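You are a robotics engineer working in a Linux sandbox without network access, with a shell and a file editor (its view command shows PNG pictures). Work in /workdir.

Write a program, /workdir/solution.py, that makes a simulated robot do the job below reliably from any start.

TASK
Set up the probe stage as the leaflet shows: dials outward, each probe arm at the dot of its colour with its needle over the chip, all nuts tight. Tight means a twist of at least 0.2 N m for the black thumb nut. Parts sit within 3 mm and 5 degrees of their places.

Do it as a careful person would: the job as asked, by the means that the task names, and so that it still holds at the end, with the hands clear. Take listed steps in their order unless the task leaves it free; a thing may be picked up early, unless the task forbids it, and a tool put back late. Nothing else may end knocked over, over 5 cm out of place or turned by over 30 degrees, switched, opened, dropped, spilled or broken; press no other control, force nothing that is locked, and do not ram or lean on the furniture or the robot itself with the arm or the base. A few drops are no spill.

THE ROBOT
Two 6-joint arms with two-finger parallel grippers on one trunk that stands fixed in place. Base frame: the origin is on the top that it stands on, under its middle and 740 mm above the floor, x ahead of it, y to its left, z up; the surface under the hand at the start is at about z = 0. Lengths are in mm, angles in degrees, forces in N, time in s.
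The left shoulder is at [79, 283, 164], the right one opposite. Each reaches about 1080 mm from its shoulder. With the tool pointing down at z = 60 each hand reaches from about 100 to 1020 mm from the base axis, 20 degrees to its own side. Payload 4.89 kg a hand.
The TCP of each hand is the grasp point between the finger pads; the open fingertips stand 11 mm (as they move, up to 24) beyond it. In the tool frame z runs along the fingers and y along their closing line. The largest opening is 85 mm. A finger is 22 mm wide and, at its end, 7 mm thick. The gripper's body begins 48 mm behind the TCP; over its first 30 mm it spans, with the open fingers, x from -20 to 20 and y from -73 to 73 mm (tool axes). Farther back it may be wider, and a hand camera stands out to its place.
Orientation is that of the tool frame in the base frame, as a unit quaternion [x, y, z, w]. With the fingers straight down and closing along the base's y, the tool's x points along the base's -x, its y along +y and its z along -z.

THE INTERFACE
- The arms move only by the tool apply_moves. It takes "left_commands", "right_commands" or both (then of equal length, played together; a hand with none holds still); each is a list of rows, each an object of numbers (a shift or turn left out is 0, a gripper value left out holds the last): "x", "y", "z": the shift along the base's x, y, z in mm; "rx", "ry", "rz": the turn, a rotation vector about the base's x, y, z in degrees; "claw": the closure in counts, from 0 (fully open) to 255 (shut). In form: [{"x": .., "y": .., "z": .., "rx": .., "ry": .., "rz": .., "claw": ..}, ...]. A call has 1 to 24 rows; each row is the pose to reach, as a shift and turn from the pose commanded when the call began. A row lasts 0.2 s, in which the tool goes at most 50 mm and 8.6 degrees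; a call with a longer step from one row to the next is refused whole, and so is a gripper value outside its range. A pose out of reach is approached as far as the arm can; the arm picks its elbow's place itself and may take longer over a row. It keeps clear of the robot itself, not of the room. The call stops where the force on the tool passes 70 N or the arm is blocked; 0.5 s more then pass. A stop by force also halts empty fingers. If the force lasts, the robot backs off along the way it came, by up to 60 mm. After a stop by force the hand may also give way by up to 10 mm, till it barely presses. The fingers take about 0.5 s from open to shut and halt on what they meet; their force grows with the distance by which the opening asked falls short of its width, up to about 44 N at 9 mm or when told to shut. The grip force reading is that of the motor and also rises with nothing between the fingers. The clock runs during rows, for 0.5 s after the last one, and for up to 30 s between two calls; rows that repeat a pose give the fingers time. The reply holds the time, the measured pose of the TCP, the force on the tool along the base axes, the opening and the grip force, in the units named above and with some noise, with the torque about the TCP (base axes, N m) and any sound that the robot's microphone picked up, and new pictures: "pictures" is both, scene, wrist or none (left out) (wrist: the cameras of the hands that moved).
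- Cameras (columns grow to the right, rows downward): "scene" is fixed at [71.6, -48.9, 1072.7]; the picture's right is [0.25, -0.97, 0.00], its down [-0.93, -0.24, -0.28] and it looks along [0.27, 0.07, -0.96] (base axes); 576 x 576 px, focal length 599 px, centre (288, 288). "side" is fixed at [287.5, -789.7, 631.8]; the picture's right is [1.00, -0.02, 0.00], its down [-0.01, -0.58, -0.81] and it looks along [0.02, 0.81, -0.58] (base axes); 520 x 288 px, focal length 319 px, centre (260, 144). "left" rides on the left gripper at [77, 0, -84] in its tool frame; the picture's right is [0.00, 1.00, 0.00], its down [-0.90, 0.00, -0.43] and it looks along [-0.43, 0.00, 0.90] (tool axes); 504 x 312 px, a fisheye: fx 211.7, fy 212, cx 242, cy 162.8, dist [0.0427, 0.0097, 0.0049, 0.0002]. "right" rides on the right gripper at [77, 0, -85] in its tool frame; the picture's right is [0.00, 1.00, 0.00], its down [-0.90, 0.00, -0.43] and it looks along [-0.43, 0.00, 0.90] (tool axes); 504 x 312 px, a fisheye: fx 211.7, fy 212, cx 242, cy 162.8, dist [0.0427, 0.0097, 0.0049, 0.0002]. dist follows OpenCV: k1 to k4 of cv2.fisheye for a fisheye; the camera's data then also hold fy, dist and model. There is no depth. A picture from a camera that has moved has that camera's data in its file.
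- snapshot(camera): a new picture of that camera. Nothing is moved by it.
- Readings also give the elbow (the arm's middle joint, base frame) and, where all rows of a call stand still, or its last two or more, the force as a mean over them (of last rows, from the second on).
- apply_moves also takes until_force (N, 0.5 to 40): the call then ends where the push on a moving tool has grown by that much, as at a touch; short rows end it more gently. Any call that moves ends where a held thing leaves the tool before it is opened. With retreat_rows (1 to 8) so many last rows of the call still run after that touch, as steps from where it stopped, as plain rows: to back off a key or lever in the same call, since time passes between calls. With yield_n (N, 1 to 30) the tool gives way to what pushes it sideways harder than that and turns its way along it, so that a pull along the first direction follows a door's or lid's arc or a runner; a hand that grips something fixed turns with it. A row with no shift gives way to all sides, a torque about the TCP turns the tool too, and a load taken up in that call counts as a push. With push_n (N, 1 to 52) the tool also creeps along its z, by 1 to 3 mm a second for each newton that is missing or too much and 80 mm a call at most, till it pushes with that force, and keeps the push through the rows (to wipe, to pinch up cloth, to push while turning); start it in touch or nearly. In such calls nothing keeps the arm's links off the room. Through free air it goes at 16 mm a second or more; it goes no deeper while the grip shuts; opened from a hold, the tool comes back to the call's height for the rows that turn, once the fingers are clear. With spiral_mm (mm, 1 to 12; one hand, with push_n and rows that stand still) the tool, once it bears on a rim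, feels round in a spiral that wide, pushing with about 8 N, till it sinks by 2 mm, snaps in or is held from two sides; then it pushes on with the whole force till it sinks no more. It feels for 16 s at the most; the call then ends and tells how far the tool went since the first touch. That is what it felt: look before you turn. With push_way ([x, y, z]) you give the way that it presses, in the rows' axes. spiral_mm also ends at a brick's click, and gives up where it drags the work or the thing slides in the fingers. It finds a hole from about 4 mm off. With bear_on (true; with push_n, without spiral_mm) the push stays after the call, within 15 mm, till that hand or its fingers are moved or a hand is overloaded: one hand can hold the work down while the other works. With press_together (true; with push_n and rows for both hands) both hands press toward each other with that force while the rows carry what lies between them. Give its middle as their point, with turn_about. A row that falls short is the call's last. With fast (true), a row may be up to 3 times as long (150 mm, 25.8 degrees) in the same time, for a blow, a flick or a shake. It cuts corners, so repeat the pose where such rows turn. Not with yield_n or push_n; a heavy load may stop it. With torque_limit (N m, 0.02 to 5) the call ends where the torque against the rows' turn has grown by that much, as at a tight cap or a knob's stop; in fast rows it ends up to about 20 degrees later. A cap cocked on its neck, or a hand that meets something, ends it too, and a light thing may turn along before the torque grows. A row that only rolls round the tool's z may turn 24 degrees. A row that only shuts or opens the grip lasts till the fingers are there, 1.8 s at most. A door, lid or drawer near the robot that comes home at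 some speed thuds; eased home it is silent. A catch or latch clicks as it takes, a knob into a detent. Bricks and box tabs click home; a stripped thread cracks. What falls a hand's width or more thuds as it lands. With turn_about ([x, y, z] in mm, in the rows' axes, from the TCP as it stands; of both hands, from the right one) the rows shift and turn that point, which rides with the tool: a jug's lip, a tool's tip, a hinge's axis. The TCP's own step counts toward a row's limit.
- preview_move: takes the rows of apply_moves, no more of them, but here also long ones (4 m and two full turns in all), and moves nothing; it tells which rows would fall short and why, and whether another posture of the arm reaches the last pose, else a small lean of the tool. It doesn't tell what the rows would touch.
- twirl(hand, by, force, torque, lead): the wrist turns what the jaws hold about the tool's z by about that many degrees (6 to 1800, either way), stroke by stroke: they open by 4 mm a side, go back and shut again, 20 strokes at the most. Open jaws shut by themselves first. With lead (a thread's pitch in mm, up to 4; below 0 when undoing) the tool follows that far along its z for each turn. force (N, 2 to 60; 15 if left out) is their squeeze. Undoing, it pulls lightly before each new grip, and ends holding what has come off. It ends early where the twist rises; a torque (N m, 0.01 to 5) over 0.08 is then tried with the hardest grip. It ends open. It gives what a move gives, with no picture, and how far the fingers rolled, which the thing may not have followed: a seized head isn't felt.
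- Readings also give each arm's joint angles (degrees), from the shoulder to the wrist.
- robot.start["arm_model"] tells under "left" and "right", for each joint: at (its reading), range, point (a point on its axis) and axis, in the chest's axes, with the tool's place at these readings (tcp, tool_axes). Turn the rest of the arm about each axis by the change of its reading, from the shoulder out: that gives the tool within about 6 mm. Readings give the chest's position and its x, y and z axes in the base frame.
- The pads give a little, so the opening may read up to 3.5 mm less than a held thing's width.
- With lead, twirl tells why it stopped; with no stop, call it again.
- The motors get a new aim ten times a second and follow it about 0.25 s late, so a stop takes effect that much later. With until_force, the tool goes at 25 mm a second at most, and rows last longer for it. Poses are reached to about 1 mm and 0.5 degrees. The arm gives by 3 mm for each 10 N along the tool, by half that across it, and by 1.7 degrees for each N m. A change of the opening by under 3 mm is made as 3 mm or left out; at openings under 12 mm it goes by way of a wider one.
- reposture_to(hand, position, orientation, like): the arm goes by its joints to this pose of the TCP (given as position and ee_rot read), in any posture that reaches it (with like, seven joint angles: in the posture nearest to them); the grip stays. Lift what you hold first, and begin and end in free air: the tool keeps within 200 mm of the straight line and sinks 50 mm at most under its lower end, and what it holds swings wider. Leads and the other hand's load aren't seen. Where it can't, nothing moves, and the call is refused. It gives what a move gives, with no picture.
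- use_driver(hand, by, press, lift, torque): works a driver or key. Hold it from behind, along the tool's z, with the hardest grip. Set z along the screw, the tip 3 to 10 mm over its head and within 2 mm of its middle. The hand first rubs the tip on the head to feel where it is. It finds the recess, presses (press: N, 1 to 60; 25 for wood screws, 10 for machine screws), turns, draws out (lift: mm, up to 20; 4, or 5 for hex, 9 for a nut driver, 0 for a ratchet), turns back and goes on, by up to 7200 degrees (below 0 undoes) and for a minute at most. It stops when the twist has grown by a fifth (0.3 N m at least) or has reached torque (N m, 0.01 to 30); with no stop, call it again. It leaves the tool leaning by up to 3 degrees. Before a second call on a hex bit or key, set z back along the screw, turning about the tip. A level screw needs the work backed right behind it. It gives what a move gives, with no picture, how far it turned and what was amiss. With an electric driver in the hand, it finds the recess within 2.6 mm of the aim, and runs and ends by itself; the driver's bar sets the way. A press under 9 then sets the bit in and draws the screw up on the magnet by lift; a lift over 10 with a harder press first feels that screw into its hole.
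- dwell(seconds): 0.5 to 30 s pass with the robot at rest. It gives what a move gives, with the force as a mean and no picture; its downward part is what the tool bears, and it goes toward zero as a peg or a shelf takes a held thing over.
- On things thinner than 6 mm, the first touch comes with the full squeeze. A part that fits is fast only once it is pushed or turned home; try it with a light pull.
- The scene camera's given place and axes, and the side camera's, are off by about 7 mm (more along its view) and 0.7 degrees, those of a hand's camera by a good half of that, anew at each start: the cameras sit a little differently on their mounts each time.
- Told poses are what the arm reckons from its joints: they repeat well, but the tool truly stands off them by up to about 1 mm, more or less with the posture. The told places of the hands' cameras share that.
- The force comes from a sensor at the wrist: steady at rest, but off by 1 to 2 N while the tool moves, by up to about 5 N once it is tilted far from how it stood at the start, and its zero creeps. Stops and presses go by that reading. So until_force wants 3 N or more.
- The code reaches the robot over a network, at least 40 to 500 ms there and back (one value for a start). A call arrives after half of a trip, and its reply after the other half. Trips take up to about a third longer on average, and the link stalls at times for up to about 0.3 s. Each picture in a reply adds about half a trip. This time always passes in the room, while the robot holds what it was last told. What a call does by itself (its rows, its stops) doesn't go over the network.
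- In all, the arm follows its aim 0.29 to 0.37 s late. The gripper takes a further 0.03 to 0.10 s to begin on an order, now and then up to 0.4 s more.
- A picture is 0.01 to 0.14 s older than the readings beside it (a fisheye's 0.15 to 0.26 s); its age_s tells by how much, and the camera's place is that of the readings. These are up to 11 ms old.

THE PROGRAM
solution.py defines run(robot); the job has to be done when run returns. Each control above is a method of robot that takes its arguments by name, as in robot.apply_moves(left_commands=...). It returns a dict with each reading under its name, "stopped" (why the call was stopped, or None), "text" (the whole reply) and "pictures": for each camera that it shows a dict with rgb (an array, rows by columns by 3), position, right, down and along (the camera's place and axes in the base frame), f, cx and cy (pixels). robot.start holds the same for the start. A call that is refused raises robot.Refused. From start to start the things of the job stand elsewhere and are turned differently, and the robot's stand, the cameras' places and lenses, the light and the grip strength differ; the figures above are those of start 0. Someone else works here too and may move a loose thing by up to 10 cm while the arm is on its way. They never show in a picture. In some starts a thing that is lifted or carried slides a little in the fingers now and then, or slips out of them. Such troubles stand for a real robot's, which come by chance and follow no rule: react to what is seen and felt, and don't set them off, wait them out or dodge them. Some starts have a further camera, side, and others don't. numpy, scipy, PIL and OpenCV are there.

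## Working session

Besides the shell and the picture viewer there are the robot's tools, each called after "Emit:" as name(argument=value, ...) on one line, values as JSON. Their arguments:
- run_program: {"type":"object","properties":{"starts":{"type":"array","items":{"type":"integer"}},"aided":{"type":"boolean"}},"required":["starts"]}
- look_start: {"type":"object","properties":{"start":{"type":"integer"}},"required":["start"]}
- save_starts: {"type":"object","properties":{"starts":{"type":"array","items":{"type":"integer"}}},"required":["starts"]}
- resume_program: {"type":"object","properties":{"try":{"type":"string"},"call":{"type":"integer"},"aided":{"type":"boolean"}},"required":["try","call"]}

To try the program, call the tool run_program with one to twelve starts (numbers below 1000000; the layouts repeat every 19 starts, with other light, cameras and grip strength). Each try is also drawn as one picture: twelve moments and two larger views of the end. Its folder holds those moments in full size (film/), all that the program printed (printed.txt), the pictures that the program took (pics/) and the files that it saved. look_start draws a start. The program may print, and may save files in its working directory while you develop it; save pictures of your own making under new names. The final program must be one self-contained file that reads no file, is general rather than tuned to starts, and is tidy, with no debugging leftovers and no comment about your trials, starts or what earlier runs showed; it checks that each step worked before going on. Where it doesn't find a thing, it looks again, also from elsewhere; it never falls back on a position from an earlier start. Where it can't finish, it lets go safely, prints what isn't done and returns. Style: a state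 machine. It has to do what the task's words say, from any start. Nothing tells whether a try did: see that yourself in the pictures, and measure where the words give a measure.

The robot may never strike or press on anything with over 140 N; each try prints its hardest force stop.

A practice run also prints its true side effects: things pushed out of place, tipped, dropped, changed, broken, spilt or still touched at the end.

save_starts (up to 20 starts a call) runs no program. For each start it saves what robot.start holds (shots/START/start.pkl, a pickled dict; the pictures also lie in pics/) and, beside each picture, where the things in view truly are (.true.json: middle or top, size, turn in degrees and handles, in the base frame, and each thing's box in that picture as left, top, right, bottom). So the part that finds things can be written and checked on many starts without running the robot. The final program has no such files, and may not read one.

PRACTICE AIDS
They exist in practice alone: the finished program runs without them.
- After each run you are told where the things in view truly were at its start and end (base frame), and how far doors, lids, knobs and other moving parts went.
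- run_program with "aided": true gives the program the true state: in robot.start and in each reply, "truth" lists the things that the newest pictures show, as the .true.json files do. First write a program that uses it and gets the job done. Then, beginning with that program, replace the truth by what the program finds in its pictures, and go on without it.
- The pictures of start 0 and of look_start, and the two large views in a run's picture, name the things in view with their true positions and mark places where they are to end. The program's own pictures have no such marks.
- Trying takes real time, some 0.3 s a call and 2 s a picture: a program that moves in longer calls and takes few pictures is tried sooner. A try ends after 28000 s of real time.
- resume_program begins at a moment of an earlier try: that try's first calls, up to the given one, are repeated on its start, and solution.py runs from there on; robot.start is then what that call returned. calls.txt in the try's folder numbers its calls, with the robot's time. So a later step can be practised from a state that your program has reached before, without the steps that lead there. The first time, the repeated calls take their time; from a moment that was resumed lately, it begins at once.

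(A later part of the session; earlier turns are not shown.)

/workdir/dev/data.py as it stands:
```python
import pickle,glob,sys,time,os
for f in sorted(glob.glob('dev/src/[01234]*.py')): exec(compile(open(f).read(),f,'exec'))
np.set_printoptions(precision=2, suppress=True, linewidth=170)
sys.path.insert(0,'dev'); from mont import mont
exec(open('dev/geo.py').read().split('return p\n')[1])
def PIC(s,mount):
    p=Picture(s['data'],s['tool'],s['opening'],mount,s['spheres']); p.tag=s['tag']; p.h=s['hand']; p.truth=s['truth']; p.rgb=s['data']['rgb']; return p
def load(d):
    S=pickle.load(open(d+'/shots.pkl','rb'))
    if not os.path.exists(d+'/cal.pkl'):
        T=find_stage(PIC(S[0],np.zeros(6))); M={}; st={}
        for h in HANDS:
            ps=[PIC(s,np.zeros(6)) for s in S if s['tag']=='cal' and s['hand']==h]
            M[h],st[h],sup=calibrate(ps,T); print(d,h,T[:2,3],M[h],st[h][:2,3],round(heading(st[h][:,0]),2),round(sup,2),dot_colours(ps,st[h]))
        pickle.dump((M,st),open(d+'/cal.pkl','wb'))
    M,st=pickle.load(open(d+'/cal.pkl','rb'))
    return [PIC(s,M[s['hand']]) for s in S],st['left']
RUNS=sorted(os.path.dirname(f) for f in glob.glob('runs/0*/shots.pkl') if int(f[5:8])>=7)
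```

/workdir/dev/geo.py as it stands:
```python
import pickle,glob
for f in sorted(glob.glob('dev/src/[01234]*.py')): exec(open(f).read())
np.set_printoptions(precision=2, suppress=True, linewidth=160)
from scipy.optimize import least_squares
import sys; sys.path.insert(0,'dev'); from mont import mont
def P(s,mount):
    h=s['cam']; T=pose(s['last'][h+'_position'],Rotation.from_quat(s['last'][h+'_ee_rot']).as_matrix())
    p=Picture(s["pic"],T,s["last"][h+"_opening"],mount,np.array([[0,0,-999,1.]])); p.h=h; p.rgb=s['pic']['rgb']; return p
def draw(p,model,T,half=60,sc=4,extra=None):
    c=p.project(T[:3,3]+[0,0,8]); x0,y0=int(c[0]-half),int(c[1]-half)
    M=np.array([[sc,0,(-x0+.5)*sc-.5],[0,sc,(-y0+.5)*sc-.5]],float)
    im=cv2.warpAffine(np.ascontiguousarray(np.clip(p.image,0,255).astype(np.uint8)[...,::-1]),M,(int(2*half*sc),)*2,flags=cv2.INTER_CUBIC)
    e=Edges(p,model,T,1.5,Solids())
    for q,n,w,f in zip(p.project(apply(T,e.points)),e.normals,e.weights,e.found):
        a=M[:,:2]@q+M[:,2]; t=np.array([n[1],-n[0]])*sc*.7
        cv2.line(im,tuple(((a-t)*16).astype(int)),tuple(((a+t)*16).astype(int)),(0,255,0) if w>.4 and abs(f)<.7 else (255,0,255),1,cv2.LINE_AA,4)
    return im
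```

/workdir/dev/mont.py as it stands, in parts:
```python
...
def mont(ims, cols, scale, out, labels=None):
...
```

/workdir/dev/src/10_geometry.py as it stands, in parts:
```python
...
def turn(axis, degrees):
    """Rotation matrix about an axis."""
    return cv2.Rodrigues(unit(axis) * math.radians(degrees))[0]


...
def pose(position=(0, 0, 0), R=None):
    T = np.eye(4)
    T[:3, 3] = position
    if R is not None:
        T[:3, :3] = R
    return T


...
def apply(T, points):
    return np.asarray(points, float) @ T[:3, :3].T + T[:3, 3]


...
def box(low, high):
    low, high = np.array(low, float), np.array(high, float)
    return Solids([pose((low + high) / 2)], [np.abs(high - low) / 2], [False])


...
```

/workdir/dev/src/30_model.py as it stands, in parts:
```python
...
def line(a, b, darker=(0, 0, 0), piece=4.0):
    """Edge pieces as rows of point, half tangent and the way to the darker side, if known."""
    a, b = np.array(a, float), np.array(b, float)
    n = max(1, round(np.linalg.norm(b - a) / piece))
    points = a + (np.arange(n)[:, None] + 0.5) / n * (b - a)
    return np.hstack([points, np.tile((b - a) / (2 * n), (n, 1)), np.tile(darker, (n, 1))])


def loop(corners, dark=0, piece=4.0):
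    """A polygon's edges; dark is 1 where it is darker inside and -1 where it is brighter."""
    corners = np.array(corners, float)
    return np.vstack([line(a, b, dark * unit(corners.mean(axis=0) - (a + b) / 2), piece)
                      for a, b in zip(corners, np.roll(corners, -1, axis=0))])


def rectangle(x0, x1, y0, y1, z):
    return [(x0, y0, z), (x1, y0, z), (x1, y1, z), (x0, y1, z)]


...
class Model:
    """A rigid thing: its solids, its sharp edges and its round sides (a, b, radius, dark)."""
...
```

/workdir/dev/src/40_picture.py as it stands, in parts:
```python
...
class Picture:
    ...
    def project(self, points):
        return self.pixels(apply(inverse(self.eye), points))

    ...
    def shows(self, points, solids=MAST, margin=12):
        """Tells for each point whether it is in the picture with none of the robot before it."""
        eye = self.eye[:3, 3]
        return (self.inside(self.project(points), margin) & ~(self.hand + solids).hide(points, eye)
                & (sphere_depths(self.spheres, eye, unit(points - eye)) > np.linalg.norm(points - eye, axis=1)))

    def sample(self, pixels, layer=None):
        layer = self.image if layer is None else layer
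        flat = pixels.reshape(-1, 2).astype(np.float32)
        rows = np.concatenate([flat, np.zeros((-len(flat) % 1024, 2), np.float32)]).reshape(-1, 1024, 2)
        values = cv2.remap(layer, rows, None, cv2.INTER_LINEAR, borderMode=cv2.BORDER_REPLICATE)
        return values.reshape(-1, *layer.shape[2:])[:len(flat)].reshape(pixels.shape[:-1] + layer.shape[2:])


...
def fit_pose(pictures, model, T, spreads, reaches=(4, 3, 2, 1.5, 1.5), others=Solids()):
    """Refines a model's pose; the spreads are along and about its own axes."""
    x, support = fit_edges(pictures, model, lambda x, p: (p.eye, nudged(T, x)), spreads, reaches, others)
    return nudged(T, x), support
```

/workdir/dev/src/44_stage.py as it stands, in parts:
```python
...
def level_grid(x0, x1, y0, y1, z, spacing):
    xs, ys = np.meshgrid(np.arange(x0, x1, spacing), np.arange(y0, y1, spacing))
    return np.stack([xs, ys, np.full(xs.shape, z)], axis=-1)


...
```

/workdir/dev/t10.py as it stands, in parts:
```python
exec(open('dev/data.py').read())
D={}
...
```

View /workdir/v/a.png

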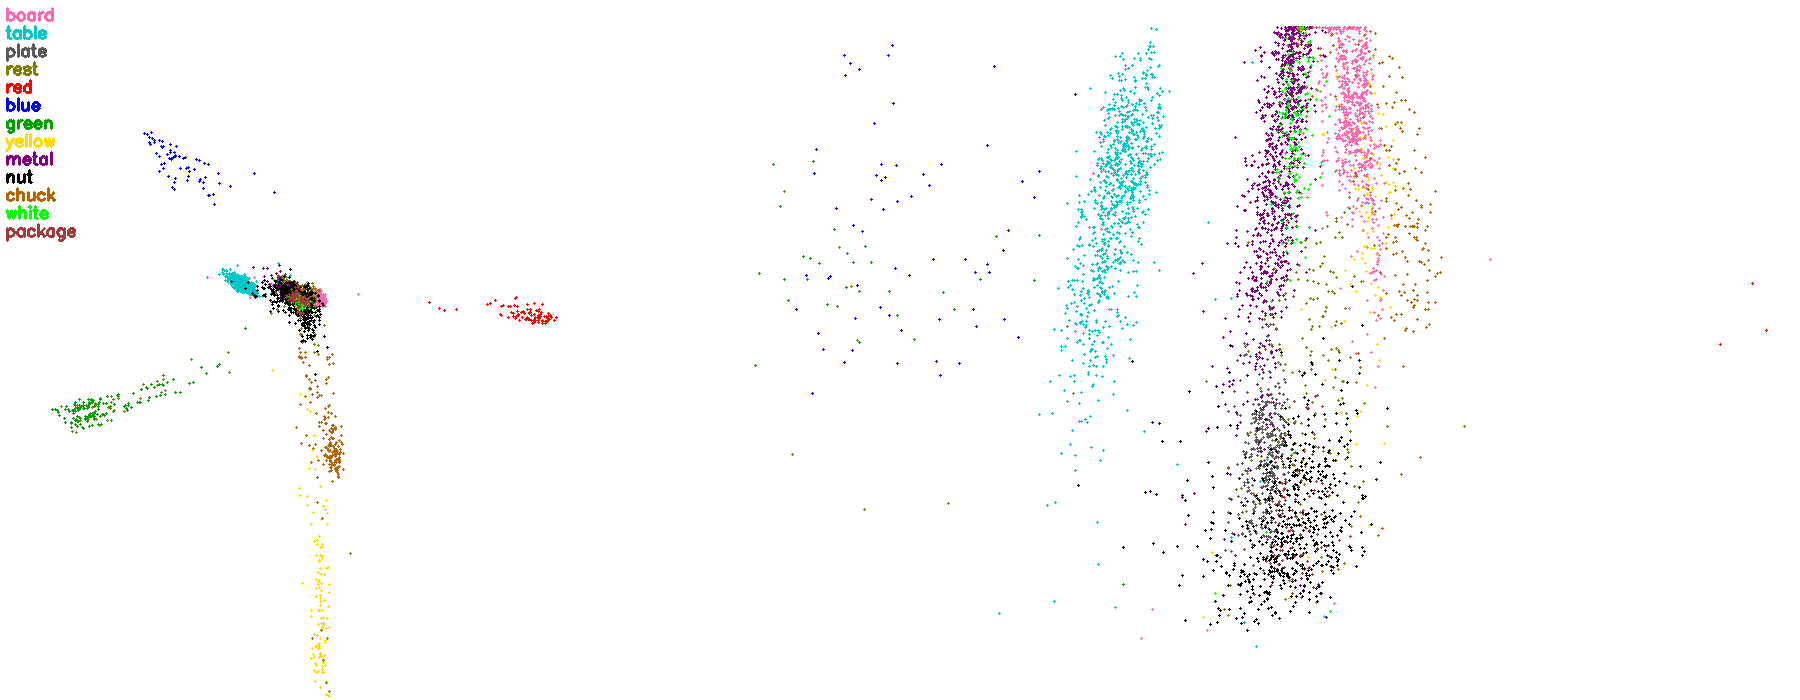

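```bash
cd /workdir; cat > dev/t11.py <<'E'
exec(open('dev/data.py').read())
def orthoT(p,T,x0,x1,y0,y1,s):
    G=level_grid(x0,x1,y0,y1,0,1/s); im=np.ascontiguousarray(np.clip(p.sample(p.project(apply(T,G))),0,255).astype(np.uint8)[...,::-1])
    for x in range(int(np.ceil(x0/5))*5,x1,5): cv2.line(im,(int((x-x0)*s),0),(int((x-x0)*s),8+8*(x%10==0)),(0,0,255)); (x%10==0) and cv2.putText(im,str(x),(int((x-x0)*s)-8,28),0,.4,(0,0,255))
    for y in range(int(np.ceil(y0/5))*5,y1,5): cv2.line(im,(0,int((y-y0)*s)),(8,int((y-y0)*s)),(0,0,255)); cv2.putText(im,str(y),(10,int((y-y0)*s)+4),0,.4,(0,0,255))
    return im
def arm(rz=6):
    sol=box((-26,-6,0),(22,6,12))
    E=[loop(rectangle(-26,22,-6,6,z)) for z in(0,12)]+[line((x,y,0),(x,y,12)) for x in(-26,22) for y in(-6,6)]
    return Model(sol,E)
ims=[]
for d in RUNS:
    ps,st=load(d)
    for k,p in enumerate(ps):
        if p.tag.startswith('lo ') and 'arm' in p.tag:
            t=[t for t in p.truth if t['name']==p.tag[3:]][0]
            if t['tilt']!=90: continue
            best=[]
            for s in (1,-1):
                R=turn(Z,t['yaw'])@turn(X,90*s); T=pose(np.array(t['centre'])-R@[-27,0,4.5],R)
                T,sup=fit_pose([ps[k-1],p],arm(),T,(3,3,3,2,2,2),(6,4,3,2,1.5,1.5)); best.append((np.linalg.norm(apply(T,[-27,0,4.5])-t['centre']),sup,T))
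            e,sup,T=min(best,key=lambda b:b[0]); print(d,t,[b[:2] for b in best])
            ims.append(orthoT(p,T@pose(R=turn(X,90)),-85,0,-10,20,10))
mont(ims,2,1,'v/a.png')
ims=[]
for d in RUNS:
    ps,st=load(d)
    for p in ps:
        for t in p.truth:
            if 'nut' in t['name'] and t['tilt']>30 and np.linalg.norm(p.eye[:3,3]-t['centre'])<215 and p.shows(np.array([t['centre']],float))[0]:
                ims.append(cv2.getRectSubPix(np.ascontiguousarray(cv2.pow(p.rgb[...,::-1]/255.,.6)*255).astype(np.uint8),(50,50),tuple(map(float,p.project(np.array(t['centre']))))))
mont(ims,7,5,'v/b.png')
a,b=cv2.imread('v/a.png'),cv2.imread('v/b.png'); W=max(a.shape[1],b.shape[1]); cv2.imwrite('v/a.png',np.vstack([cv2.copyMakeBorder(i,0,0,0,W-i.shape[1],0) for i in(a,b)]))
E
python3 dev/t11.py
```

```text
runs/007_start8 {'name': 'blue probe arm', 'centre': [127.0, 199.0, 6.0], 'size': [98.0, 12.0, 15.0], 'yaw': 110.0, 'tilt': 90, 'foot_top_z': [0.0, 12.0]} [(np.float64(1.3175098386102992), 0.915164698118333), (np.float64(2.7424917131235897), 0.914767035335449)]
runs/008_start10 {'name': 'red probe arm', 'centre': [265.0, -281.0, 14.0], 'size': [98.0, 12.0, 15.0], 'yaw': 179.0, 'tilt': 90, 'foot_top_z': [8.0, 20.0]} [(np.float64(2.783158349753073), 0.891346657700587), (np.float64(1.8699331639318437), 0.8915978358997446)]
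runs/008_start12 {'name': 'blue probe arm', 'centre': [158.0, 198.0, 8.0], 'size': [98.0, 12.0, 15.0], 'yaw': 103.0, 'tilt': 90, 'foot_top_z': [0.0, 17.0]} [(np.float64(4.092062091763817), 0.8201804484287081), (np.float64(1.235635498051919), 0.8114736614807917)]
runs/008_start2 {'name': 'green probe arm', 'centre': [231.0, 190.0, 14.0], 'size': [98.0, 12.0, 15.0], 'yaw': 109.0, 'tilt': 90, 'foot_top_z': [8.0, 20.0]} [(np.float64(3.7683127782928825), 0.9056783999182846), (np.float64(2.8787432550055745), 0.905271428116471)]
```

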